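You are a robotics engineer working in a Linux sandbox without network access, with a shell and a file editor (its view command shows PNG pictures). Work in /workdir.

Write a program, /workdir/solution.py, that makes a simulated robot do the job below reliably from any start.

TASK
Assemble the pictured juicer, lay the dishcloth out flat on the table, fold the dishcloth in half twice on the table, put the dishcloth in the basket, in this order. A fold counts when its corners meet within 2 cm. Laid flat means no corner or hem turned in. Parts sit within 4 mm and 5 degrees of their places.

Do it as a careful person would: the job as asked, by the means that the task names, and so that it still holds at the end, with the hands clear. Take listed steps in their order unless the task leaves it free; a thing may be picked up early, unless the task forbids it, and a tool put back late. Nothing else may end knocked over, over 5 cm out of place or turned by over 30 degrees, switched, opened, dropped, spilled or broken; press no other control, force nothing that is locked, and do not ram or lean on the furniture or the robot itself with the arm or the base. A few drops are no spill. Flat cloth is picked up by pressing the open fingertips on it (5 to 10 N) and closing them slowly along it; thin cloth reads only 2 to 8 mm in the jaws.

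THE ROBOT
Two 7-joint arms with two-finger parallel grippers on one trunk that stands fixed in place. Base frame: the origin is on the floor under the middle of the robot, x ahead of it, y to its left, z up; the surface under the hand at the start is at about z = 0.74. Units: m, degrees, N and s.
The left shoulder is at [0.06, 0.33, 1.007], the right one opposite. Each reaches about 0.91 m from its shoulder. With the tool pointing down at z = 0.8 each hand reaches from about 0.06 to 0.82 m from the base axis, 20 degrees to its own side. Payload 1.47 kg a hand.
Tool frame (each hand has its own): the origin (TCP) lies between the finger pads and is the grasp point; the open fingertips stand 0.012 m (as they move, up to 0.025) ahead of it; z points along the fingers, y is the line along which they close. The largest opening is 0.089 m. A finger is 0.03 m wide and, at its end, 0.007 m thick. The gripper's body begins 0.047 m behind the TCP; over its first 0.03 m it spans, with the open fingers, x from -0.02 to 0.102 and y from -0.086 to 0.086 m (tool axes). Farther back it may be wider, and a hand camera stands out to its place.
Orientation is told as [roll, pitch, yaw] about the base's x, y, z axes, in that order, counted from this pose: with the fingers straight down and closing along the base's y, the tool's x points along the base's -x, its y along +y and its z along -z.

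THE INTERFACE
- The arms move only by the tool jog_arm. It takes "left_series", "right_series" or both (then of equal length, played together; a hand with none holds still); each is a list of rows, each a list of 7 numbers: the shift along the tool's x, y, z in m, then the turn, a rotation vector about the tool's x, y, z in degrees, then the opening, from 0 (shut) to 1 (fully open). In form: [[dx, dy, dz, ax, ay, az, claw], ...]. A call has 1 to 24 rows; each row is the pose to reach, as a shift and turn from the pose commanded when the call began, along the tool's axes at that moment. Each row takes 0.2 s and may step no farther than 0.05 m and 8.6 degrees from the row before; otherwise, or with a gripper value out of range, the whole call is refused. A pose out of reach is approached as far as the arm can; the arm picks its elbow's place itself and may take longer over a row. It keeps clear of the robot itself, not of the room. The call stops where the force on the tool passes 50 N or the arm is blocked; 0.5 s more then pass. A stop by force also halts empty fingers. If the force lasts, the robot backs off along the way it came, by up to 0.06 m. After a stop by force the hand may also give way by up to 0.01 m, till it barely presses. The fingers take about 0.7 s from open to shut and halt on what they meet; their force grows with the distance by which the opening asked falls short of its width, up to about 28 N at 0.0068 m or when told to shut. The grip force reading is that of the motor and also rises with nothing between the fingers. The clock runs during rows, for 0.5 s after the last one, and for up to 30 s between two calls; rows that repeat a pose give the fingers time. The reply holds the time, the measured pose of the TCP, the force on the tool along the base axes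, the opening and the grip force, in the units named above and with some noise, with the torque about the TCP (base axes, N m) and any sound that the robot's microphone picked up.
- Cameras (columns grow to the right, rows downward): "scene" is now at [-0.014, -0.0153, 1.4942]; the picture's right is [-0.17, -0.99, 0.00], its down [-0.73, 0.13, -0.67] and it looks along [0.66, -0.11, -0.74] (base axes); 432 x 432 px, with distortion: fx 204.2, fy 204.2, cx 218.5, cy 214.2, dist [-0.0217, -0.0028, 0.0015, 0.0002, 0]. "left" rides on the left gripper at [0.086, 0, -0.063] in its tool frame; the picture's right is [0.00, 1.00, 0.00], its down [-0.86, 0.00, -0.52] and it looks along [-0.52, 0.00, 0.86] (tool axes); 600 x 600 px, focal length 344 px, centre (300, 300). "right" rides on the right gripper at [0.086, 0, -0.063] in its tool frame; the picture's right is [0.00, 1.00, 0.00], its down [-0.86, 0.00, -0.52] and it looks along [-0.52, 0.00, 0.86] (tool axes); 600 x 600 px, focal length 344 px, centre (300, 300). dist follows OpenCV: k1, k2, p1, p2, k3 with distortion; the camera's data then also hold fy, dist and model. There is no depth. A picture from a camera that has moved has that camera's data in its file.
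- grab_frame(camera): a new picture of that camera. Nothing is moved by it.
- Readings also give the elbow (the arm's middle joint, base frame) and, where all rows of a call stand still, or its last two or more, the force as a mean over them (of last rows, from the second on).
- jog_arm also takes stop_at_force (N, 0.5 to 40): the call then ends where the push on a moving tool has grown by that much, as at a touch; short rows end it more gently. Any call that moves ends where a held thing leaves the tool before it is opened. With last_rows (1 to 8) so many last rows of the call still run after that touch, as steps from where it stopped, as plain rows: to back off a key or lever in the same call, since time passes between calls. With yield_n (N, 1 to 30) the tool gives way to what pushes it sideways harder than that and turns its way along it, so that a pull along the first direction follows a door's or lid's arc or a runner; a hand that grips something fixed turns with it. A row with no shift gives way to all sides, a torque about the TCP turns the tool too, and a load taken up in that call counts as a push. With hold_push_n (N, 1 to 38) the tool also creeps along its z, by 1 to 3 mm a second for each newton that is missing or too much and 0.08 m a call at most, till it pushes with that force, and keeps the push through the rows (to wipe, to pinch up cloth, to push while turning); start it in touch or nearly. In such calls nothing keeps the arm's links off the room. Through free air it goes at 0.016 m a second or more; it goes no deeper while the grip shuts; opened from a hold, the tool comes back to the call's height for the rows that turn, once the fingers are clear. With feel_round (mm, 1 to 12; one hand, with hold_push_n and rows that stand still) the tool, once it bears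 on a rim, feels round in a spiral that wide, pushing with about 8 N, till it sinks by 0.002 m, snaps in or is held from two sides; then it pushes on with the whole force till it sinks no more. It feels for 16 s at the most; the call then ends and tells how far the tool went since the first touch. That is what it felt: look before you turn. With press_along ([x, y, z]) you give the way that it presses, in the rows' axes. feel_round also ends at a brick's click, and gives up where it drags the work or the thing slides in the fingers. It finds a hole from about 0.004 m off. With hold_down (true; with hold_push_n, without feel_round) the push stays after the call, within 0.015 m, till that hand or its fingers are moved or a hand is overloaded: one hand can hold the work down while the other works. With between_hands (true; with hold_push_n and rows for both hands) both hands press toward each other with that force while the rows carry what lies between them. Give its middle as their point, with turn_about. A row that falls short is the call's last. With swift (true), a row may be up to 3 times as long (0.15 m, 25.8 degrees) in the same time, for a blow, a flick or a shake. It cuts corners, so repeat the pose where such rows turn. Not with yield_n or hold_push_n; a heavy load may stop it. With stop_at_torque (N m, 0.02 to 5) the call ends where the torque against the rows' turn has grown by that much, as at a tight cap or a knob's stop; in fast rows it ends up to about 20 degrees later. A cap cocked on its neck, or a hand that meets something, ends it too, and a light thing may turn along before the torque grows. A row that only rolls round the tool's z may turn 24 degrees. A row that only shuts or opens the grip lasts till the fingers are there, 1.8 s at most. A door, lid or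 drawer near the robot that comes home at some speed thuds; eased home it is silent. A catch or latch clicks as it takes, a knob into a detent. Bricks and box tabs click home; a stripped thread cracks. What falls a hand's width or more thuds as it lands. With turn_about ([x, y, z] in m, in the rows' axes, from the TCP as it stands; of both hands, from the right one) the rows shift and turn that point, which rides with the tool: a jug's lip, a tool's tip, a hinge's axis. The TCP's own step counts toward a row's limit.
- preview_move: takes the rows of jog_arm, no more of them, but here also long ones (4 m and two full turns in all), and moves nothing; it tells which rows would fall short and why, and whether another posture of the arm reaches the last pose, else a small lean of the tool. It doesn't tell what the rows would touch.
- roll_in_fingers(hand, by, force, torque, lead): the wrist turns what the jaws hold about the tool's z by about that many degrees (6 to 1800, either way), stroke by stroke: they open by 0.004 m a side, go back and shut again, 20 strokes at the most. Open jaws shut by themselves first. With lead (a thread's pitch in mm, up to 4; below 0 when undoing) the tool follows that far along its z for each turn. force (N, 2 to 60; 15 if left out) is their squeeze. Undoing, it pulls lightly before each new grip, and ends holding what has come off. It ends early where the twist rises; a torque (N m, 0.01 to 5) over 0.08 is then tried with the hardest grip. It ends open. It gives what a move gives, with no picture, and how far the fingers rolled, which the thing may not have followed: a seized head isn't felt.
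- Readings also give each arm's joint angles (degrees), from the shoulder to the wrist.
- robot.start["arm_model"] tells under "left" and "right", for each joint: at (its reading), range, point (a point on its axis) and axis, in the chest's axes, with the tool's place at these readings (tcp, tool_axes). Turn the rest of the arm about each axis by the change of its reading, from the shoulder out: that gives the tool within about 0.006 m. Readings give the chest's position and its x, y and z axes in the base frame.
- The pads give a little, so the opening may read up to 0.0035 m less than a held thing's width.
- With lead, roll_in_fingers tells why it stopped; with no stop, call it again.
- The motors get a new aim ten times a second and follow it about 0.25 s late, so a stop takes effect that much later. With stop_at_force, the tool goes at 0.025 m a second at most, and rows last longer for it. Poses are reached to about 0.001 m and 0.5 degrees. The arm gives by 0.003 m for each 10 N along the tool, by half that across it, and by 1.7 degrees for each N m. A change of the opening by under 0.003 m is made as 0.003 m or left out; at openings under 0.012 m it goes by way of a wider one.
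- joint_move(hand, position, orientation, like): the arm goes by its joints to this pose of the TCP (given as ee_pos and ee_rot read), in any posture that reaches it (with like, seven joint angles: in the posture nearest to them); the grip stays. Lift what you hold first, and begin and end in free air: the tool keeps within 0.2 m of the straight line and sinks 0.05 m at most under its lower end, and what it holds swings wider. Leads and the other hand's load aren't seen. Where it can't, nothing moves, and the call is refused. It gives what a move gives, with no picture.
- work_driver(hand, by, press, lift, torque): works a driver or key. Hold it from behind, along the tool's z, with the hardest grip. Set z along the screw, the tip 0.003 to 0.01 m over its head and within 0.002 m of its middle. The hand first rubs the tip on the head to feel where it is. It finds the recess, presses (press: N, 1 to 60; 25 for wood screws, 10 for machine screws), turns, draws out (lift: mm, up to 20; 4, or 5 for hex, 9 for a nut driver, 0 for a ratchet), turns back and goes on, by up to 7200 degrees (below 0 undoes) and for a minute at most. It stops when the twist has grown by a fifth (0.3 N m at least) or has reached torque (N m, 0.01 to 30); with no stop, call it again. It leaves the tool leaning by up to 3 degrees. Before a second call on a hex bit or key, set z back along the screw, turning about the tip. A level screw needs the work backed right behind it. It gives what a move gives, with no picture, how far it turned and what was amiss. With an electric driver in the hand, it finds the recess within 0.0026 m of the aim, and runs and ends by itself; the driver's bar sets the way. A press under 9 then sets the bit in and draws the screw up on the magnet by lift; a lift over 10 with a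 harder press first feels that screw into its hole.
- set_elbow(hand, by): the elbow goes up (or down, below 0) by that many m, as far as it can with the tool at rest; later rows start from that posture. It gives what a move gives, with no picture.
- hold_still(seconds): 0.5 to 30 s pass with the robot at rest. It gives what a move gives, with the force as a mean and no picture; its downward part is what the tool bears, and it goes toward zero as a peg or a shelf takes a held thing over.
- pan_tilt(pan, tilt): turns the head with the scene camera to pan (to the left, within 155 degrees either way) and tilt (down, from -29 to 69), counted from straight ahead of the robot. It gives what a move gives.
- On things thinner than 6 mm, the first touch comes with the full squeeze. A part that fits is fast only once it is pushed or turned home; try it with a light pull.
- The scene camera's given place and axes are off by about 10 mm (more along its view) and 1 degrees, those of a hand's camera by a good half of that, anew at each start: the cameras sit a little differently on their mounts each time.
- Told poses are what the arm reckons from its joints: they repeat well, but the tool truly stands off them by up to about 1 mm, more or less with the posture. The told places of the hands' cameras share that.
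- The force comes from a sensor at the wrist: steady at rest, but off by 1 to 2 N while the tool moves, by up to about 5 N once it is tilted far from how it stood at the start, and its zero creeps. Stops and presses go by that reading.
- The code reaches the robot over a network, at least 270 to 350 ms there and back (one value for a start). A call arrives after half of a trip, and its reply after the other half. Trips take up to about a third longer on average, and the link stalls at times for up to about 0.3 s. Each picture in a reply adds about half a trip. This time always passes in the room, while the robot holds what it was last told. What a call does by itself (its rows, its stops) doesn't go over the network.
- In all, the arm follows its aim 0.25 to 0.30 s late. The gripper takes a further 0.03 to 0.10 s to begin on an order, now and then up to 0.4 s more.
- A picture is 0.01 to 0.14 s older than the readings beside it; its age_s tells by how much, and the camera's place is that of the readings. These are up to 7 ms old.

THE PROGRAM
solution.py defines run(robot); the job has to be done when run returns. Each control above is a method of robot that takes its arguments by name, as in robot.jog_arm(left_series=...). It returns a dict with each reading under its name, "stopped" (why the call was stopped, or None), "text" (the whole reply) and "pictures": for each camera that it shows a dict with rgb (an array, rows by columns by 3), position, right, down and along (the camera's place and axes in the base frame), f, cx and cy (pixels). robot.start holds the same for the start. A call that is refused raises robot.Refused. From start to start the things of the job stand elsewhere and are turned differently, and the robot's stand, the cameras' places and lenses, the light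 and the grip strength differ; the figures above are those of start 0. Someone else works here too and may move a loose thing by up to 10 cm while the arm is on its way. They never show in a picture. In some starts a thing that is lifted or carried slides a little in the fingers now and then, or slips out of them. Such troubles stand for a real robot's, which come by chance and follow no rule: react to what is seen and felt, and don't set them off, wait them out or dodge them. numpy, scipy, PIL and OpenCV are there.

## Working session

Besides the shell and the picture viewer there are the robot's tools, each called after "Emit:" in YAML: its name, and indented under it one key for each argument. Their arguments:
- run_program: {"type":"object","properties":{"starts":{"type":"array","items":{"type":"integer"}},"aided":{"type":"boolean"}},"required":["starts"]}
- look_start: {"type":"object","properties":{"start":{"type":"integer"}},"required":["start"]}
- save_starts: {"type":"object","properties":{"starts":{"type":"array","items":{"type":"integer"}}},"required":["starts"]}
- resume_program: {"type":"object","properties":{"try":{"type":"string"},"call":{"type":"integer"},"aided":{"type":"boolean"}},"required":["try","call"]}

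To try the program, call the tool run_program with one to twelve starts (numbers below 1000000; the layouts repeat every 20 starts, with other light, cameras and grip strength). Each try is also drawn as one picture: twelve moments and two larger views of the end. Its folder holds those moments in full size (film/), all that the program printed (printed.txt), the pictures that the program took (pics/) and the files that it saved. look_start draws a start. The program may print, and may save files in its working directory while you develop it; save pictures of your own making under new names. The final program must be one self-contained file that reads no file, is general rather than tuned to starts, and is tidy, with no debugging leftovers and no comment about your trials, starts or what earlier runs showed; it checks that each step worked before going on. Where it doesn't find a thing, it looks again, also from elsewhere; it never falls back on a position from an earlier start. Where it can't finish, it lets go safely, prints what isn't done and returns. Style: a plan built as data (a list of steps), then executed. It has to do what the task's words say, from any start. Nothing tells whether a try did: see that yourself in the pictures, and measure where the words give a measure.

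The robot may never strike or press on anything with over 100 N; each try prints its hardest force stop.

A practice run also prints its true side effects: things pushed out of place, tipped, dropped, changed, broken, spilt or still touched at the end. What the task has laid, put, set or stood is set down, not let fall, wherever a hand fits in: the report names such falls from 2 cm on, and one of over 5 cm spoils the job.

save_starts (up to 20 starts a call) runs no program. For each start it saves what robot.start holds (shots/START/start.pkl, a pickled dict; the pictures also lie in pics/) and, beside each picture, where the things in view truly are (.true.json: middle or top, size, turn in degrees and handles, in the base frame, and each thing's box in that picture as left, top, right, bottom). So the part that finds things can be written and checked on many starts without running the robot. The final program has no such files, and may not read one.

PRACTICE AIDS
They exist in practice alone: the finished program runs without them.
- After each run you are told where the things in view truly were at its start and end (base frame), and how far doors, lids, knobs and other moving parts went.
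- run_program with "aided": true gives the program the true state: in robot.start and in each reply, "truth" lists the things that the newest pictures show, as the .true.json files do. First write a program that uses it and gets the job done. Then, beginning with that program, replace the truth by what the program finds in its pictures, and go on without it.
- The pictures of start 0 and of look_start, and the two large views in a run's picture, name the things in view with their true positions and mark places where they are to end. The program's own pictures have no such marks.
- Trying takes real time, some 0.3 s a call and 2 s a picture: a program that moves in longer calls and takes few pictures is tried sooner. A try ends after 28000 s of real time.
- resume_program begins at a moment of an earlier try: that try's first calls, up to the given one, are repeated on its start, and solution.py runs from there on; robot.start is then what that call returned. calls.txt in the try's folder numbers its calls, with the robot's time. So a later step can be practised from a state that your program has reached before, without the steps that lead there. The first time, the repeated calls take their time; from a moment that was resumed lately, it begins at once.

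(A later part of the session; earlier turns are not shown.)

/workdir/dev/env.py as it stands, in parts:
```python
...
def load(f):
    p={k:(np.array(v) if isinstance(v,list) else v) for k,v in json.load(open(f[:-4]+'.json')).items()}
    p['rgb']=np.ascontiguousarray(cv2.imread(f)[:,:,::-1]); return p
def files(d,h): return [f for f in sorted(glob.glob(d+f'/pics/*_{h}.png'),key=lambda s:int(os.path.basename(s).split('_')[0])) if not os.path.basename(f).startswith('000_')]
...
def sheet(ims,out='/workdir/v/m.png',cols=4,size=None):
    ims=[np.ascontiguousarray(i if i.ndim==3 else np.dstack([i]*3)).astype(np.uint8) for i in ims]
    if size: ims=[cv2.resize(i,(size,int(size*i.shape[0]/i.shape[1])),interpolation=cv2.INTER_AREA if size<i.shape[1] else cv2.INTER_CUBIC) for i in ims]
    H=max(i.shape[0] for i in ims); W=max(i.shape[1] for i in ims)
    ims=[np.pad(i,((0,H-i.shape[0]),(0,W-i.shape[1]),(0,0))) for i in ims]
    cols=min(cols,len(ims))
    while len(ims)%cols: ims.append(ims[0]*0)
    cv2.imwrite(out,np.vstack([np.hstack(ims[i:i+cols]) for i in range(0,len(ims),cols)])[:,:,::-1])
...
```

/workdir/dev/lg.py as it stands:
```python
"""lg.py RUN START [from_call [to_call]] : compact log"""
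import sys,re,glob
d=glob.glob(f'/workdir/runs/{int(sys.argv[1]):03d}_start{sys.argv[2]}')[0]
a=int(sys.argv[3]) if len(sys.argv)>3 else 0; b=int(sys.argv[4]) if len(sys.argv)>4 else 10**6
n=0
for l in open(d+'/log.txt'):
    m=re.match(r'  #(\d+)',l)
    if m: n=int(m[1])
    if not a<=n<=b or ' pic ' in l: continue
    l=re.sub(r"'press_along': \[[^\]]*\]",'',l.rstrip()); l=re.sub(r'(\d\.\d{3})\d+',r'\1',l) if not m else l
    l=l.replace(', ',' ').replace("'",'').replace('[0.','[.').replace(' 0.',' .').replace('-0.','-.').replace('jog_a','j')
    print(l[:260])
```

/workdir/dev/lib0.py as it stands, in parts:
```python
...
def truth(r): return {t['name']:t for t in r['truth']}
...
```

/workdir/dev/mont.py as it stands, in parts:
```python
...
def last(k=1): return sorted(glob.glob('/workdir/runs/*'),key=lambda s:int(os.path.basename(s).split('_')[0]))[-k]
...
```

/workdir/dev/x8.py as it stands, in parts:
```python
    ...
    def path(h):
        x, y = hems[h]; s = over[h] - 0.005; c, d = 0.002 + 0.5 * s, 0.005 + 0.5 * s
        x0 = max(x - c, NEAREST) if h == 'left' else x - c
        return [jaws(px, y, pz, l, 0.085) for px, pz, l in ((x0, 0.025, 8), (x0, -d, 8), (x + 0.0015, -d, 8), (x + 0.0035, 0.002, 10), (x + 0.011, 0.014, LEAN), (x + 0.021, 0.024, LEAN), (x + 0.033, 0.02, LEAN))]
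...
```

View /workdir/v/m.png

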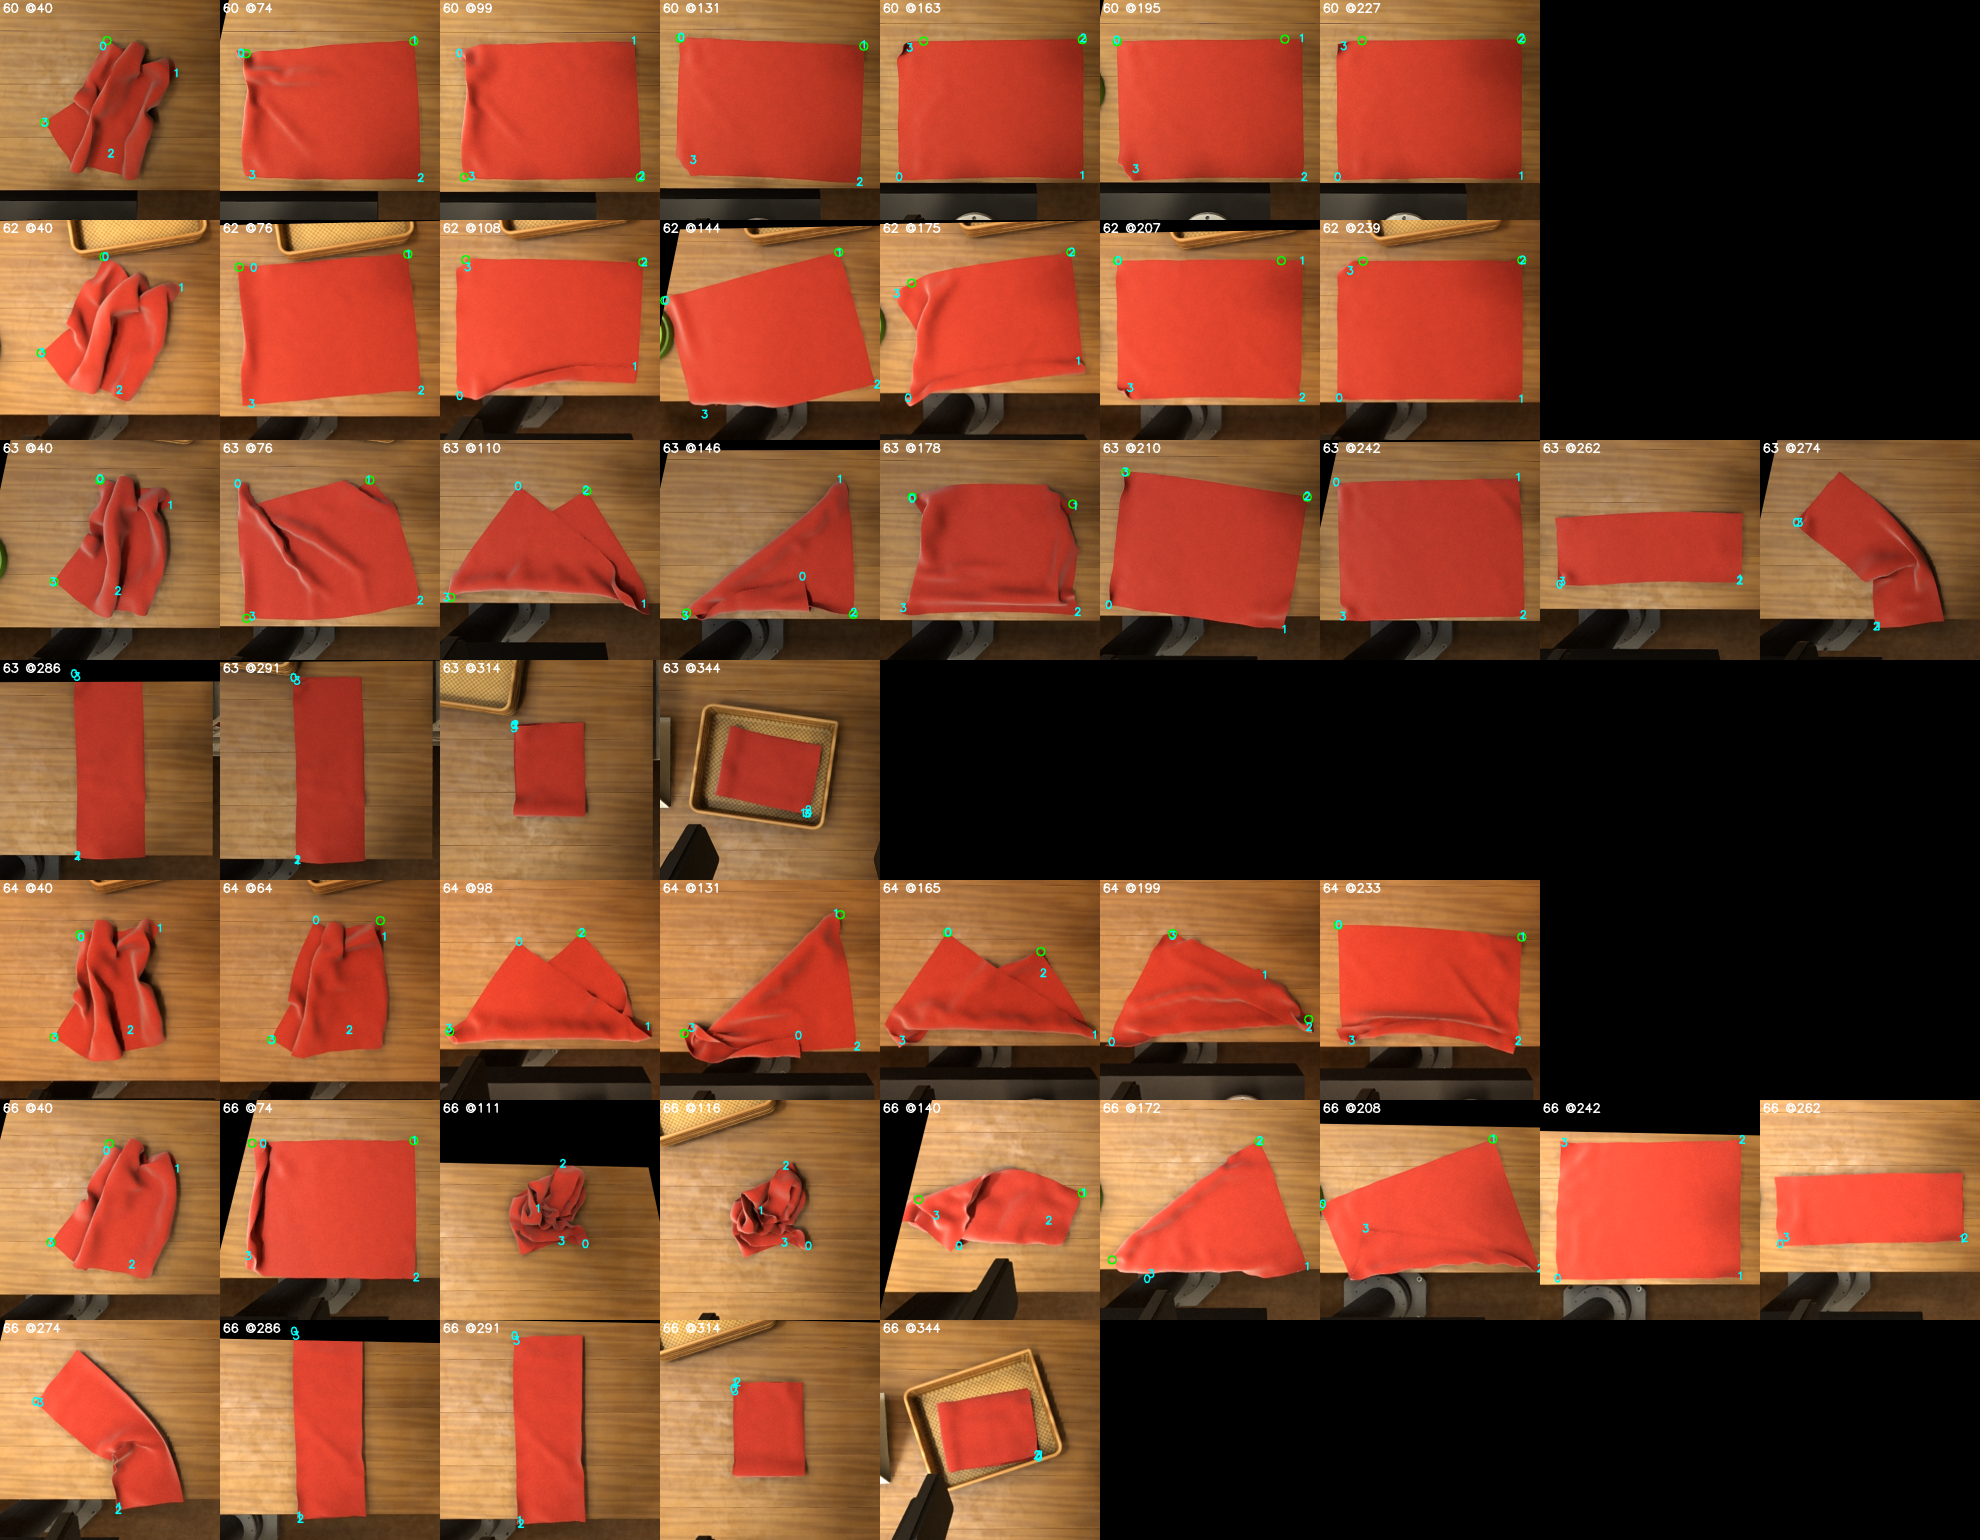

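```bash
cd /workdir; python3 dev/lg.py 48 60 74 86; echo; python3 dev/lg.py 48 62 76 98; echo; python3 dev/lg.py 48 66 74 100; python3 dev/sheet.py 48 61 65 69 73 74 76 79 s200
```

```text
look (OUT area .104 whole 1 size .381 .296 [(0.211 -.555 .8) (0.505 -.541 .76) (0.475 -.169 .29) (0.216 -.178 .67)] (CLOTH [[.479 -.171 .741] [.506 -.541 .741] [.212 -.555 .741] [.218 -.194 .741]] .91 .771))
rect [-.019  .000 -.022 -.035] -.006 .018 [(0.67) (0.8) (0.76) (0.29)]
side .691 [ .478 -.182] -1 [ .505 -.541] 0
  #75 182.1 j 16  r [.4902 -.5306 .8434] [2.1 -.1 90.1] F[.8 .6 -.2] w0.0422
below right [ .505 -.541] (([ .506 -.541]) (0.78)) (CLOTH [[.479 -.171 .741] [.506 -.541 .741] [.212 -.555 .741] [.218 -.194 .741]] .91 .771)
  #77 184.7 j 5  r [.491 -.5309 .7755] [2.3 -.2 90.6] F[.8 .1 -.2] w0.0422
  #78 189.7 j 21 {hold_push_n: 8} r [.474 -.5319 .7659] [1.4 .2 90.7] F[2.81 .85 7.31] w0.0026
  #79 191.1 j 2  r [.4705 -.5311 .7731] [1.9 .0 90.7] F[.9 .3 -.5] w0.0026
pinched [(right .002)] (CLOTH [[.481 -.169 .741] [.471 -.542 .749] [.218 -.559 .741] [.217 -.195 .741]] .91 .769)
  #80 197.0 j 24  l [.4652 -.1969 .9719] [1.9 .0 100.9] F[-.4 -.2 -.6] w0.0419
  #81 198.8 j 4  l [.4665 -.1964 .8439] [1.8 .0 101.0] F[-.2 -.2 -.2] w0.0419
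below left [ .478 -.182] None (CLOTH [[.481 -.169 .741] [.471 -.542 .749] [.218 -.559 .741] [.217 -.195 .741]] .91 .769)
SLIP the left hand has not got hold of the dishcloth
  #83 200.9 j 3  l [.466 -.1962 .8442] [1.8 .1 101.0] F[-.08 .02 -.34] w0.0419
  #84 203.4 j 8  l [.4227 -.1408 1.1197] [1.8 .1 101.0] F[.6 .1 -.8] w0.0419
  #85 206.2 joint 0  l [.2997 .5504 1.1206] [.3 .2 -180.0] F[.2 .0 -.2] w0.0419
  #86 207.2 j 1  r [.4695 -.5314 .7713] [.1 -.2 90.6] F[.4 .0 -.1] w0.0026

look (OUT area .108 whole 1 size .381 .298 [(0.341 -.473 .82) (0.633 -.445 .77) (0.606 -.083 .73) (0.309 -.095 .77)] (CLOTH [[.603 -.114 .741] [.632 -.445 .742] [.341 -.472 .748] [.312 -.109 .741]] .93 .757))
rect [-.016 -.000 -.033  .003] -.002 .008 [(0.77) (0.82) (0.77) (0.73)]
side 1.695 [ .605 -.083] 0 [ .633 -.444] 0
  #77 174.1 j 16  r [.5987 -.4333 .8448] [2.1 .0 90.0] F[-.5 -.5 -.1] w0.0425
below right [ .633 -.444] (([ .633 -.444 ]) (0.76)) (CLOTH [[.603 -.114 .741] [.632 -.445 .742] [.341 -.472 .748] [.312 -.109 .741]] .93 .757)
  #79 176.5 j 5  r [.5988 -.433 .7761] [2.2 -.1 90.0] F[-.5 -.4 .1] w0.0425
  #80 181.5 j 21 {hold_push_n: 8} r [.5819 -.4326 .7663] [1.1 .0 89.7] F[1.89 -.59 8.18] w0.0029
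  #81 182.7 j 2  r [.5745 -.4327 .7728] [2.6 -.1 89.7] F[-.5 -.4 .1] w0.0029
pinched [(right .002)] (CLOTH [[.604 -.115 .741] [.59 -.445 .741] [.347 -.475 .747] [.312 -.11 .741]] .89 .764)
  #82 188.3 j 24  l [.5879 -.0921 .8766] [1.8 .1 93.9] F[.0 -.2 .1] w0.0419
  #83 189.4 j 1  l [.5923 -.0961 .8462] [1.7 .1 93.9] F[.0 -.1 .6] w0.0419
below left [ .605 -.083] (([ .604 -.082]) (0.89)) (CLOTH [[.604 -.115 .741] [.59 -.446 .741] [.347 -.475 .747] [.312 -.11 .741]] .88 .764)
  #85 191.7 j 5  l [.5907 -.0955 .776] [2.1 .1 94.9] F[.0 .2 .1] w0.0419
  #86 196.7 j 21 {hold_push_n: 8} l [.5727 -.0977 .7662] [1.7 .4 94.9] F[2.03 -.41 7.84] w0.0032
  #87 197.9 j 2  l [.5699 -.0965 .7716] [2.1 .0 94.8] F[-.2 -.2 -.1] w0.0032
pinched [(left .003)] (CLOTH [[.585 -.102 .741] [.59 -.446 .741] [.344 -.473 .747] [.315 -.102 .741]] .84 .765)
  #88 203.3 j 19  l [.4562 -.0457 1.1555] [.0 .4 94.2] F[-.18 -.02 -.23] w0.0032 r [.4805 -.3446 1.156] [-.6 -1.7 94.4] F[-.57 -.36 .11] w0.0029
  #89 204.6 hold_ 0 {seconds: .5} l [.4562 -.0457 1.1555] [.0 .4 94.2] F[-.03 -.11 -.37] w0.0032
hung .3 -.124 (CLOTH [[.473 -.051 1.129] [.493 -.355 1.116] [.502 -.38 .893] [.447 -.011 .872]] .16 1.149)
  #90 206.8 j 6 {stop_at_force: 3} l [.4535 -.0221 1.1562] [.0 .5 94.2] F[.4 -1.9 -.3] w0.0032 r [.4829 -.3682 1.1553] [-.6 -1.7 94.4] F[-.8 1.2 -.2] w0.0029 STOP stopped in row 4 (right hand): force
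  #91 208.1 hold_ 0 {seconds: .5} l [.4537 -.0221 1.1559] [.0 .5 94.2] F[.28 -1.9 -.35] w0.0032
stretched .346 1.738 (CLOTH [[.471 -.027 1.13] [.493 -.377 1.114] [.488 -.391 .888] [.441 -.007 .873]] .08 1.149)
  #92 211.5 j 13  l [.6708 -.0963 1.0495] [-17.6 11.8 88.1] F[.17 -.58 -.38] w0.0032 r [.6796 -.4444 1.0495] [.4 .2 90.2] F[-.25 -.15 .01] w0.0029
over .344 (CLOTH [[.695 -.108 1.027] [.689 -.455 1.009] [.685 -.469 .783] [.664 -.091 .768]] .09 1.049)
  #93 216.0 j 18  l [.3355 -.1013 .7743] [-.2 .0 90.2] F[.3 -.3 1.5] w0.0032 r [.3346 -.4449 .7751] [.3 .2 90.2] F[-.5 -.4 .6] w0.0029
laid (CLOTH [[.353 -.108 .75] [.351 -.456 .743] [.57 -.476 .741] [.566 -.098 .741]] .83 .766)
  #94 220.8 j 20  l [.2604 -.1012 .7734] [-.2 -.1 90.2] F[.2 .0 -.1] w0.0419 r [.2604 -.4454 .7747] [.3 .2 90.2] F[-.1 -.4 .0] w0.0425
  #95 222.4 j 4  l [.2607 -.1016 .8332] [-.2 .0 90.2] F[.1 .2 -.3] w0.0419 r [.2609 -.445 .8356] [.2 .3 90.3] F[-.5 -.7 .1] w0.0425
released (CLOTH [[.284 -.079 .741] [.347 -.454 .746] [.57 -.474 .741] [.56 -.096 .741]] .91 .759)
  #96 224.9 j 8  l [.2602 -.1019 1.1196] [-.2 .0 90.2] F[.1 -.2 -.2] w0.0419
  #97 227.9 joint 0  l [.3007 .5492 1.1199] [.1 .0 179.7] F[-.1 -.1 -.3] w0.0419
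  #98 230.3 j 8  r [.2623 -.4448 1.0903] [.3 .3 90.3] F[-.3 -.5 .0] w0.0425

look (OUT area .102 whole 1 size .363 .299 [(0.282 -.528 .86) (0.579 -.526 .76) (0.574 -.18 .51) (0.31 -.165 .45) (0.291 -.196 .08)] (CLOTH [[.571 -.202 .758] [.579 -.526 .741] [.285 -.53 .744] [.331 -.17 .741]] .9 .768))
rect [-.032   .003  -.049 -.029] -.019 .011 [(0.45) (0.86) (0.76) (0.51)]
side 1.172 [ .574 -.180] 0 [ .578 -.526] 0
  #75 183.3 j 16  r [.5639 -.5154 .8441] [1.9 .1 88.4] F[-.1 -.2 .4] w0.0423
below right [ .578 -.526] (([ .579 -.527 ]) (0.81)) (CLOTH [[.571 -.202 .758] [.579 -.526 .741] [.285 -.53 .744] [.331 -.17 .741]] .9 .768)
  #77 186.1 j 5  r [.5642 -.5161 .7762] [2.1 .1 90.1] F[-.3 .0 -.2] w0.0423
  #78 191.2 j 21 {hold_push_n: 8} r [.547 -.5161 .7666] [1.4 .3 90.2] F[1.92 -.05 7.44] w0.0024
  #79 192.5 j 2  r [.5432 -.5154 .7723] [2.0 .1 90.1] F[.3 .0 -.2] w0.0024
pinched [(right .002)] (CLOTH [[.572 -.205 .758] [.542 -.525 .747] [.289 -.533 .745] [.331 -.17 .741]] .86 .768)
  #80 198.4 j 24  l [.5569 -.1459 .9779] [2.6 11.5 100.0] F[.4 -.2 -.2] w0.042
  #81 200.5 j 5  l [.5608 -.1978 .8464] [2.0 11.8 97.2] F[.5 .1 .1] w0.042
below left [ .574 -.180] (([ .578 -.183]) (0.64)) (CLOTH [[.572 -.205 .758] [.543 -.525 .748] [.289 -.533 .745] [.331 -.17 .741]] .86 .768)
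  #83 203.1 j 5  l [.5657 -.2011 .7791] [1.9 11.8 96.2] F[.6 .1 .0] w0.042
  #84 208.2 j 21 {hold_push_n: 8} l [.5472 -.2057 .7683] [1.4 12.6 96.3] F[2.63 -1.57 7.6] w0.0032
  #85 209.5 j 2  l [.5436 -.2023 .7722] [1.9 12.2 96.2] F[.5 -2.6 .4] w0.0032
pinched [(left .003)] (CLOTH [[.544 -.21 .768] [.543 -.524 .747] [.288 -.53 .745] [.331 -.168 .741]] .8 .768)
  #86 214.0 j 18  l [.4627 -.137 1.1566] [-5.6 6.9 90.5] F[.23 .45 .31] w0.0032 r [.4684 -.4382 1.1518] [.1 -.3 90.9] F[-.34 .23 .02] w0.0024
  #87 215.4 hold_ 0 {seconds: .5} l [.4628 -.1369 1.1566] [-5.6 6.9 90.5] F[.5 .19 .02] w0.0032
hung .298 .007 (CLOTH [[.463 -.144 1.152] [.469 -.447 1.127] [.468 -.453 .865] [.433 -.094 .886]] .12 1.152)
  #88 217.0 j 7 {stop_at_force: 3} l [.4628 -.1311 1.1577] [-5.1 6.3 90.4] F[.5 -.9 -.1] w0.0032 r [.4679 -.4432 1.1522] [.1 -.3 90.9] F[.2 1.3 -.1] w0.0024 STOP stopped in row 2 (right hand): force
  #89 218.4 hold_ 0 {seconds: .5} l [.4633 -.1315 1.1563] [-4.7 5.8 90.5] F[.4 -.52 .0] w0.0032
stretched .309 .839 (CLOTH [[.463 -.139 1.152] [.468 -.453 1.127] [.476 -.455 .865] [.425 -.097 .885]] .1 1.152)
  #90 219.8 j 6 {stop_at_force: 3} l [.463 -.1298 1.156] [-4.3 5.3 90.7] F[.3 -1.6 .0] w0.0032 r [.4684 -.4446 1.1516] [.1 -.4 90.9] F[.1 2.1 .1] w0.0024 STOP stopped in row 2 (right hand): force
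  #91 221.2 hold_ 0 {seconds: .5} l [.4631 -.1299 1.1563] [-3.8 5.0 90.6] F[.45 -1.99 -.01] w0.0032
stretched .312 2.114 (CLOTH [[.463 -.137 1.151] [.469 -.454 1.127] [.477 -.454 .864] [.423 -.097 .886]] .08 1.151)
  #92 226.9 j 24  l [.2953 -.5035 1.1248] [76.6 8.2 -178.6] F[-.6 -.2 -1.9] w0.0032 r [.5814 -.559 1.15] [-29.6 11.1 171.4] F[-.6 -.9 .4] w0.0024 STOP stopped in row 21 (left hand): the arm was blocked (arm near the other arm)
SLIP a hand is held up with the dishcloth
  #93 230.2 j 13  l [.3122 -.5013 .8556] [62.7 17.6 -174.4] F[-.2 1.1 -.7] w0.0 STOP stopped in row 13 (left hand): the force on the tool passed its limit at 50 N (the readings are from after the stop)
  #94 233.8 j 13  r [.5792 -.5493 .7714] [.1 -.6 174.3] F[-3.2 1.6 13.6] w0.0024
  #95 235.7 j 3  l [.3113 -.5009 .8546] [62.7 17.5 -174.3] F[.66 .51 .23] w0.042
  #96 237.4 j 3  l [.3119 -.5009 .9143] [62.6 17.5 -174.3] F[.9 .5 -.2] w0.042
  #97 240.6 j 3  r [.5798 -.5493 .7734] [.3 -.6 174.3] F[-.05 -.23 1.31] w0.042
  #98 242.1 j 3  r [.577 -.5476 .8238] [.3 -1.1 174.3] F[.1 .1 -.4] w0.0423
released (CLOTH [[.498 -.616 .767] [.574 -.515 .759] [.67 -.568 .741] [.505 -.565 .743]] .19 .793)
  #99 244.1 j 6  l [.3124 -.501 1.0464] [62.5 17.4 -174.3] F[.9 .7 .3] w0.042  left hand OOR: row 5 (row 5: the arm would meet the other arm; short by .033 m and .0 degrees)
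  #100 248.2 joint 0  l [.2989 .55 1.1201] [.0 -.1 179.8] F[.6 .2 .1] w0.042
```

View /workdir/v/m.png

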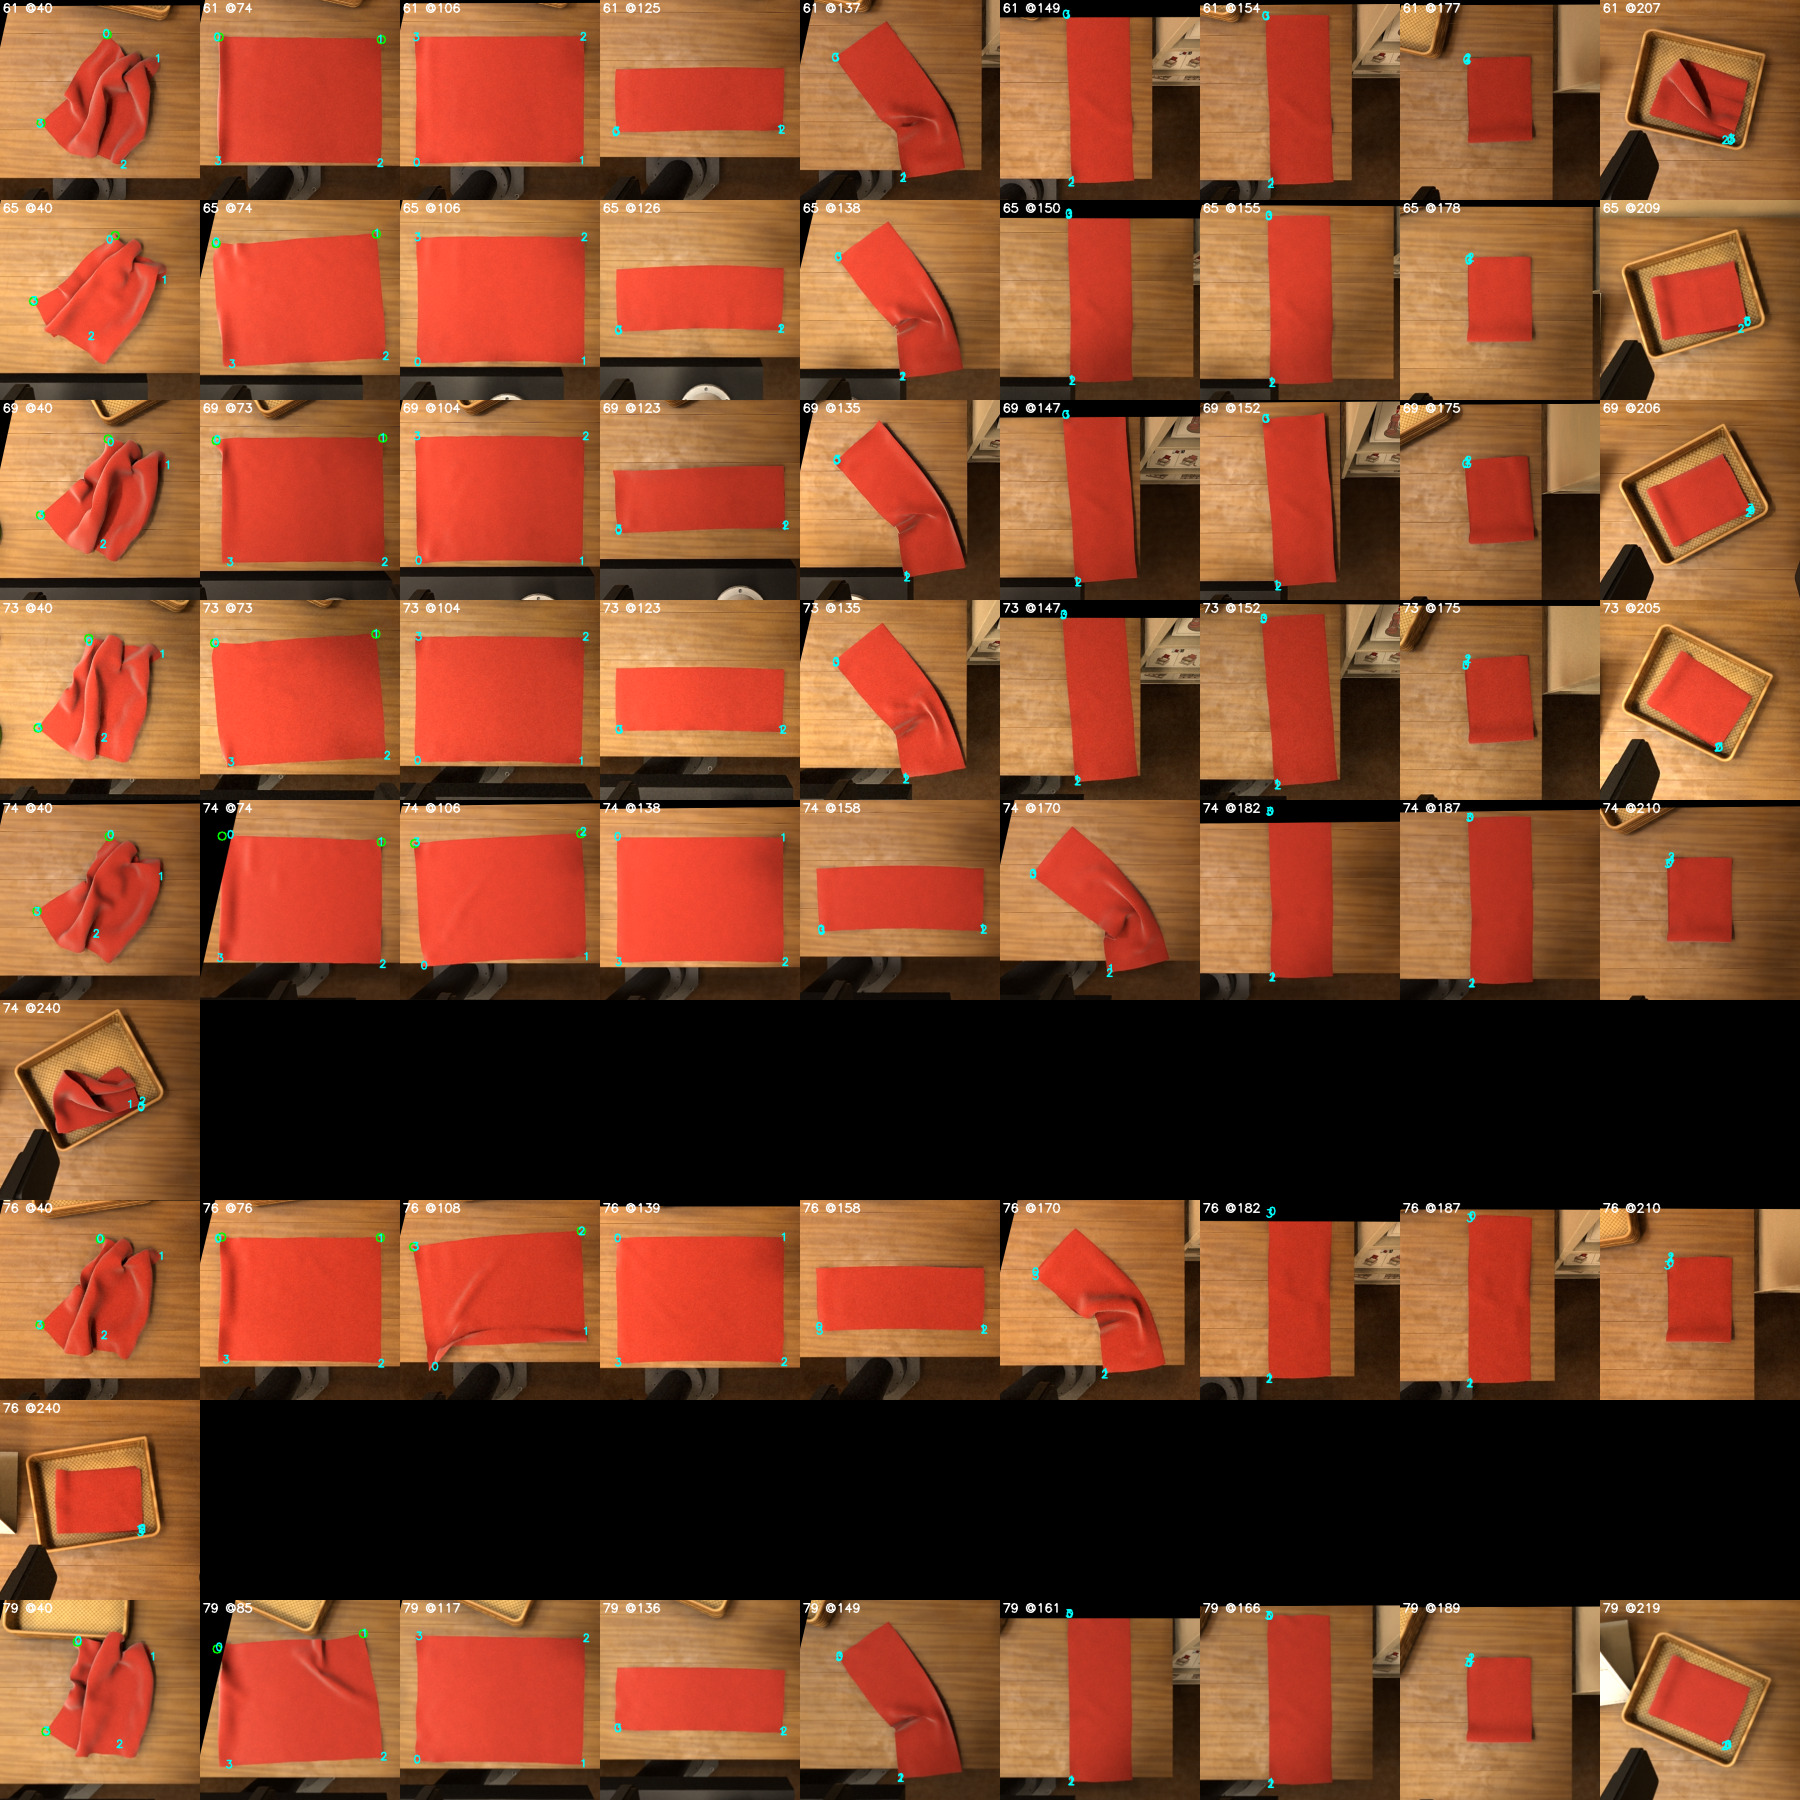

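```bash
cd /workdir; grep -H "basket way" runs/048_start*/log.txt | cut -c6-; python3 dev/lg.py 48 61 188 205 | cut -c1-230; python3 dev/lg.py 48 74 224 236| cut -c1-230; python3 dev/f2.py 48
```

```text
048_start61/log.txt:basket way 27
048_start63/log.txt:basket way 9
048_start65/log.txt:basket way 18
048_start66/log.txt:basket way 24
048_start69/log.txt:basket way 9
048_start73/log.txt:basket way 15
048_start74/log.txt:basket way 33
048_start76/log.txt:basket way 18
048_start79/log.txt:basket way 0
  #188 432.9 j 2  r [.4012 -.5387 .8237] [-.1 -.1 91.7] F[.3 .6 -.3] w0.0499
slid (CLOTH [[.501 -.459 .743] [.503 -.463 .744] [.505 -.463 .746] [.5 -.461 .741]] .27 .751)
jut [ .505 -.535] [ .307  -.541]
  #189 436.2 j 12  r [.2947 -.5417 .8088] [-45.3 -.2 91.7] F[-.4 .5 -.1] w0.0853
  #191 440.7 j 15  r [.3487 -.5397 .7787] [-44.9 -.1 91.7] F[-.3 .7 .2] w0.0853
  #192 444.1 j 13  r [.3113 -.5413 .7609] [-45.7 .2 91.7] F[2.35 .34 10.31] w0.0059
scooped .005 (CLOTH [[.497 -.46 .743] [.497 -.465 .744] [.496 -.465 .748] [.496 -.462 .741]] .26 .761)
basket way 27
  #194 450.4 j 24  r [.4569 -.5407 .9895] [-3.7 .1 91.6] F[.1 .6 -.5] w0.0053
  #195 454.7 j 17  r [.677 -.4154 1.0075] [-.2 27.0 140.9] F[-.12 .22 .2] w0.0053
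over (CLOTH [[.705 -.398 .799] [.711 -.403 .803] [.703 -.392 .805] [.7 -.407 .801]] .08 1.027)
  #197 459.8 j 18  r [.8307 -.225 .7826] [-.1 27.1 141.0] F[-.5 -.1 1.5] w0.0053
  #199 462.7 j 7  r [.8424 -.2085 .7821] [-.2 26.9 140.7] F[.1 .3 .5] w0.0301  right hand OOR: row 7 (row 7: the arm is stretched; short by .005 m and .0 degrees)
  #200 464.4 j 4  r [.8422 -.2087 .8421] [-.1 26.8 141.2] F[-.1 .1 .3] w0.0301
released (CLOTH [[.725 -.363 .747] [.732 -.363 .746] [.726 -.349 .747] [.728 -.366 .754]] .25 .791)
  #202 468.2 j 8  r [.7631 -.2201 1.0874] [-.1 26.9 141.1] F[-.1 .2 .5] w0.0301
  #203 470.4 joint 0  r [.7387 -.3664 1.0885] [.2 41.2 -179.6] F[-.2 .7 .4] w0.0301
  #204 472.3 j 3  r [.7392 -.3663 1.0883] [.2 41.2 -179.7] F[-.23 .68 .27] w0.0887
  #224 519.9 j 15  r [.3006 -.5387 .7786] [-45.0 .0 91.4] F[-.1 .3 -.8] w0.0847
  #225 523.3 j 13  r [.2634 -.5396 .7599] [-45.8 .2 91.5] F[2.82 .51 9.37] w0.0064
scooped .006 (CLOTH [[.444 -.463 .744] [.443 -.47 .756] [.455 -.469 .743] [.442 -.461 .745]] .25 .767)
basket way 33
  #227 529.6 j 24  r [.4085 -.5397 .9872] [-3.9 .0 91.4] F[.0 .9 .0] w0.0043
  #228 535.2 j 24  r [.7966 -.6063 1.0028] [.1 32.7 176.9] F[.51 .35 -.93] w0.0043
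over (CLOTH [[.815 -.609 .801] [.825 -.574 .812] [.835 -.589 .798] [.819 -.594 .803]] .08 1.021)
  #230 541.1 j 18  r [.8098 -.3623 .7803] [.0 33.0 177.1] F[.3 1.0 .8] w0.0043
  #232 543.8 j 7  r [.8111 -.3376 .7794] [.0 32.9 177.0] F[.2 .3 -.8] w0.0299
  #233 546.0 j 3  r [.8118 -.3375 .8404] [.0 32.9 177.0] F[.3 .4 -.4] w0.0299
released (CLOTH [[.815 -.525 .765] [.822 -.499 .746] [.829 -.529 .746] [.817 -.526 .746]] .19 .807)
  #235 548.8 j 7  r [.8115 -.3371 1.088] [-.1 32.9 177.0] F[.2 .5 -.6] w0.0299
  #236 550.4 joint 0  r [.7655 -.4891 1.0894] [-.2 41.1 179.8] F[.3 1.2 -.9] w0.0299
61 F2 [3 1] [2 3] [-1 -2] [-3 -2] | sc [1 1] [-1 3] [-1 -2] [1 -2] | pitch 27 | IN [-6 1] [-3 -2] [-2 5] [11 -4] z[9 2 1 2]
63 F2 [-2 2] [-3 -1] [4 2] [-1 -2] | sc [-3 2] [-2 -1] [3 3] [3 -3] | pitch 9 | IN [-4 -2] [-3 6] [-1 -2] [8 -2] z[7 3 2 1]
65 F2 [4 2] [2 3] [-1 -1] [-3 -3] | sc [1 2] [-1 2] [-2 -2] [1 -3] | pitch 18 | IN [-6 3] [-6 1] [-2 4] [14 -8] z[12 2 1 1]
66 F2 [-7 1] [11 0] [5 4] [-8 -5] | sc [-7 1] [9 -1] [3 4] [-4 -4] | pitch 24 | IN [-5 0] [1 2] [1 -3] [3 2] z[10 19 19 1]
69 F2 [4 -2] [4 4] [-3 1] [-4 -3] | sc [2 -2] [2 4] [-2 0] [0 -2] | pitch 9 | IN [-3 4] [-2 -1] [-1 0] [6 -2] z[11 4 2 1]
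73 F2 [7 3] [6 2] [-5 -3] [-8 -3] | sc [5 3] [4 3] [-4 -3] [-5 -3] | pitch 15 | IN [0 0] [0 -1] [-3 4] [4 -3] z[16 2 2 1]
74 F2 [-9 -3] [5 3] [7 6] [-4 -6] | sc [-9 -3] [2 3] [4 5] [3 -4] | pitch 33 | IN [-12 3] [-2 -8] [-4 -6] [17 11] z[1 20 1 1]
76 F2 [4 -1] [10 6] [-10 -3] [-6 -2] | sc [4 0] [9 6] [-10 -3] [-4 -2] | pitch 18 | IN [-3 0] [2 -5] [-4 2] [5 3] z[11 5 2 1]
79 F2 [5 5] [6 2] [-6 -3] [-5 -4] | sc [3 4] [3 1] [-6 -3] [-1 -3] | pitch 0 | IN [-2 1] [-1 2] [-2 2] [6 -5] z[15 5 3 1]
```

```bash
cd /workdir; grep -E "^(basket|nudge)" runs/048_start79/log.txt runs/047_start59/log.txt | cut -c6-150; python3 - <<'E'
import pickle,glob,numpy as np
for d in sorted(glob.glob('/workdir/runs/04[78]_start*')):
    H=pickle.load(open(d+'/truth.pkl','rb')); last={}; out=[]
    for n,T,r in H:
        for t in T:
            k=t['name']
            if k in('dishcloth','leaflet','table','linen tray'): continue
            c=t.get('centre') or t.get('top')
            if c is None: continue
            c=np.array(c)
            if k in last and np.linalg.norm(c-last[k][1])>0.004: out.append((k,last[k][0],n,np.round(c-last[k][1],3).tolist(),t.get('yaw')))
            last[k]=(n,c)
    if out: print(d[-11:],out)
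E
python3 dev/lg.py 48 79 72 86 | cut -c1-200
```

```text
048_start79/log.txt:basket 0.8320187926292419 Basket(centre=([ 0.683, -0.265]), yaw=-93)
048_start79/log.txt:basket 0.7270118594169617 Basket(centre=([ 0.628, -0.209]), yaw=-120)
048_start79/log.txt:nudge 0.0933442101292461
048_start79/log.txt:basket 0.8258294463157654 Basket(centre=([ 0.717, -0.213]), yaw=-114)
048_start79/log.txt:basket 0.8313670754432678 Basket(centre=([ 0.716, -0.211]), yaw=-114)
048_start79/log.txt:basket 0.8292335271835327 Basket(centre=([ 0.718, -0.212]), yaw=-114)
048_start79/log.txt:basket way 0
048_start79/log.txt:basket 0.7708385586738586 Basket(centre=([ 0.716, -0.211]), yaw=-114)
047_start59/log.txt:basket 0.8280797004699707 Basket(centre=([ 0.686, -0.268]), yaw=-93)
047_start59 [('basket', 50, 51, [-0.03, 0.047, 0.0], -111.0)]
048_start79 [('basket', 53, 54, [-0.054, 0.054, 0.0], -119.0), ('basket', 72, 73, [0.086, -0.002, 0.0], -114.0)]
  #72 168.8 j 10 {hold_push_n: 8} r [.629 -.2082 .7604] [.2 .1 149.9] F[-1.56 -.08 5.73] w0.0803
  #73 171.4 j 8 {hold_push_n: 8} r [.722 -.2098 .7601] [.3 .0 149.9] F[-4.3 -.8 7.8] w0.0807
  #74 172.6 j 2  r [.7211 -.2091 .8139] [.2 -.1 149.9] F[-.3 -.3 -.3] w0.0796
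  #75 175.8 j 8  r [.6627 -.2197 1.085] [.2 -.1 149.9] F[-.3 .0 -.2] w0.0796
  #76 178.6 joint 0  r [.5255 -.2886 1.0882] [.0 41.4 -179.9] F[-.3 .1 -.6] w0.0796
  #77 181.0 j 3  r [.5253 -.2891 1.0888] [.0 41.2 -179.9] F[-.37 -.07 -.36] w0.0885
  #79 183.4 joint 0  r [.4951 -.1284 1.0787] [.4 46.0 -179.8] F[-.4 .0 -.1] w0.0885
basket .825 Basket(centre=([ .717 -.213]) yaw=-114)
  #81 186.3 j 2  r [.495 -.1289 1.0998] [.3 46.0 -179.9] F[-.4 -.2 -.2] w0.0885
  #82 188.8 joint 0  r [.3909 -.4225 1.1002] [-.2 16.3 -179.9] F[-.2 -.1 -.1] w0.0885
  #84 191.7 joint 0  r [.4878 -.2634 1.0713] [.0 .3 179.8] F[-.2 -.3 -.1] w0.0885
look (OUT area .105 whole 1 size .385 .295 [(0.281 -.449 .82) (0.575 -.402 .85) (0.538 -.057 .33) (0.26 -.065 .79)] (CLOTH [[.542 -.06 .741] [.575 -.403 .744] [.283 -.449 .747] [.265 -.084 .741]] .91 
rect [-.011  .003 -.048 -.015] -.010 .017 [(0.79) (0.82) (0.85) (0.33)]
side .831 [ .538 -.056] 0 [ .575 -.402 ] 0
  #86 197.1 j 14  r [.5588 -.3944 .8443] [1.8 .0 101.1] F[-.6 -.2 -.3] w0.0417
```

```bash
cd /workdir; python3 dev/lg.py 48 79 40 56 | cut -c1-220; python3 - <<'E'
exec(open('/workdir/dev/env.py').read())
d='/workdir/runs/048_start79'; F=files(d,'right'); print([os.path.basename(f) for f in F[:12]]); L=files(d,'left'); print([os.path.basename(f) for f in L[-8:]])
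ims=[np.clip(load(f)['rgb']*1.25,0,255).astype(np.uint8) for f in F[6:10]]
sheet(ims,cols=4,size=450)
E
```

```text
look (OUT area .050 whole 1 size .301 .220 [(0.293 -.408 .43) (0.481 -.455 .07) (0.568 -.427 .38) (0.573 -.382 .09) (0.571 -.273 .24) (0.359 -.2 .83) (0.297 -.281 .23)] (CLOTH [[.573 -.275 .741] [.535 -.451 .741] [.328 -
side .2 [ .359 -.199] 0 [ .570 -.273] 0
  #41 86.2 joint 0  r [.5408 -.2927 1.0228] [1.9 -5.7 -173.4] F[-.4 -.4 -.2] w0.0889
  #42 88.4 j 6  r [.5409 -.2918 .8452] [2.1 -6.1 -173.6] F[-.1 .0 .1] w0.0417
below right [ .570 -.273] (([ .552 -.277]) (0.73)) (CLOTH [[.573 -.275 .741] [.535 -.451 .741] [.328 -.372 .741] [.359 -.2 .741]] .45 .793)
  #44 90.8 j 5  r [.5391 -.2899 .7757] [1.9 -.2 169.0] F[.1 .0 .0] w0.0417
  #45 96.0 j 21 {hold_push_n: 8} r [.5365 -.308 .7671] [1.7 .5 169.3] F[.65 1.61 8.31] w0.0043
  #46 97.3 j 2  r [.535 -.3104 .7739] [2.1 .0 169.2] F[-.2 -.3 -.2] w0.0031
pinched [(right .003)] (CLOTH [[.565 -.295 .741] [.535 -.451 .741] [.327 -.372 .741] [.358 -.2 .741]] .43 .793)
  #47 98.9 j 4  r [.535 -.3238 .7903] [-29.6 -5.2 170.7] F[-.1 -.2 -.2] w0.0031
  #48 105.3 j 24  l [.4042 -.1577 .9827] [1.7 -.2 148.6] F[-.2 .4 .2] w0.0577
  #49 107.3 j 6  l [.3606 -.2184 .8446] [1.8 .0 146.7] F[-.2 .2 .4] w0.0425
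below left [ .359 -.199] (([ .357 -.200]) (0.87)) (CLOTH [[.565 -.293 .764] [.534 -.451 .741] [.327 -.373 .741] [.358 -.2 .741]] .43 .795)
  #51 109.8 j 5  l [.359 -.2181 .776] [1.8 .0 147.4] F[-.2 .1 .5] w0.0425
  #52 114.8 j 21 {hold_push_n: 8} l [.3497 -.2379 .7656] [2.3 .3 147.6] F[1.08 2.17 8.34] w0.0027
  #53 116.8 j 2  l [.3473 -.2366 .7727] [2.2 .0 147.5] F[-.1 .2 .3] w0.0027
pinched [(left .002)] (CLOTH [[.565 -.293 .764] [.534 -.451 .741] [.327 -.373 .741] [.338 -.231 .749]] .42 .795)
  #54 121.4 j 19  l [.3257 -.1246 1.1506] [19.6 6.8 161.2] F[-.34 .42 .23] w0.0027 r [.5001 -.2119 1.1497] [-33.4 3.6 159.2] F[-.02 .18 -.49] w0.0031
  #55 122.7 hold_ 0 {seconds: .5} l [.3257 -.1247 1.1504] [19.6 6.8 161.2] F[-.17 .19 .06] w0.0027
hung .192 -.162 (CLOTH [[.542 -.181 1.121] [.509 -.189 .777] [.304 -.147 .768] [.315 -.13 1.127]] .13 1.145)
  #56 124.9 j 12 {stop_at_force: 3} l [.3027 -.1162 1.1512] [18.2 6.6 161.1] F[.9 -.2 -.2] w0.0027 r [.5219 -.2194 1.149] [-33.3 3.4 159.0] F[-1.0 .2 -.2] w0.0031 STOP stopped in row 4 (right hand): force
['031_right.png', '033_right.png', '036_right.png', '038_right.png', '041_right.png', '044_right.png', '048_right.png', '050_right.png', '055_right.png', '087_right.png', '089_right.png', '100_right.png']
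['013_left.png', '016_left.png', '019_left.png', '023_left.png', '026_left.png', '064_left.png', '118_left.png', '151_left.png']
```

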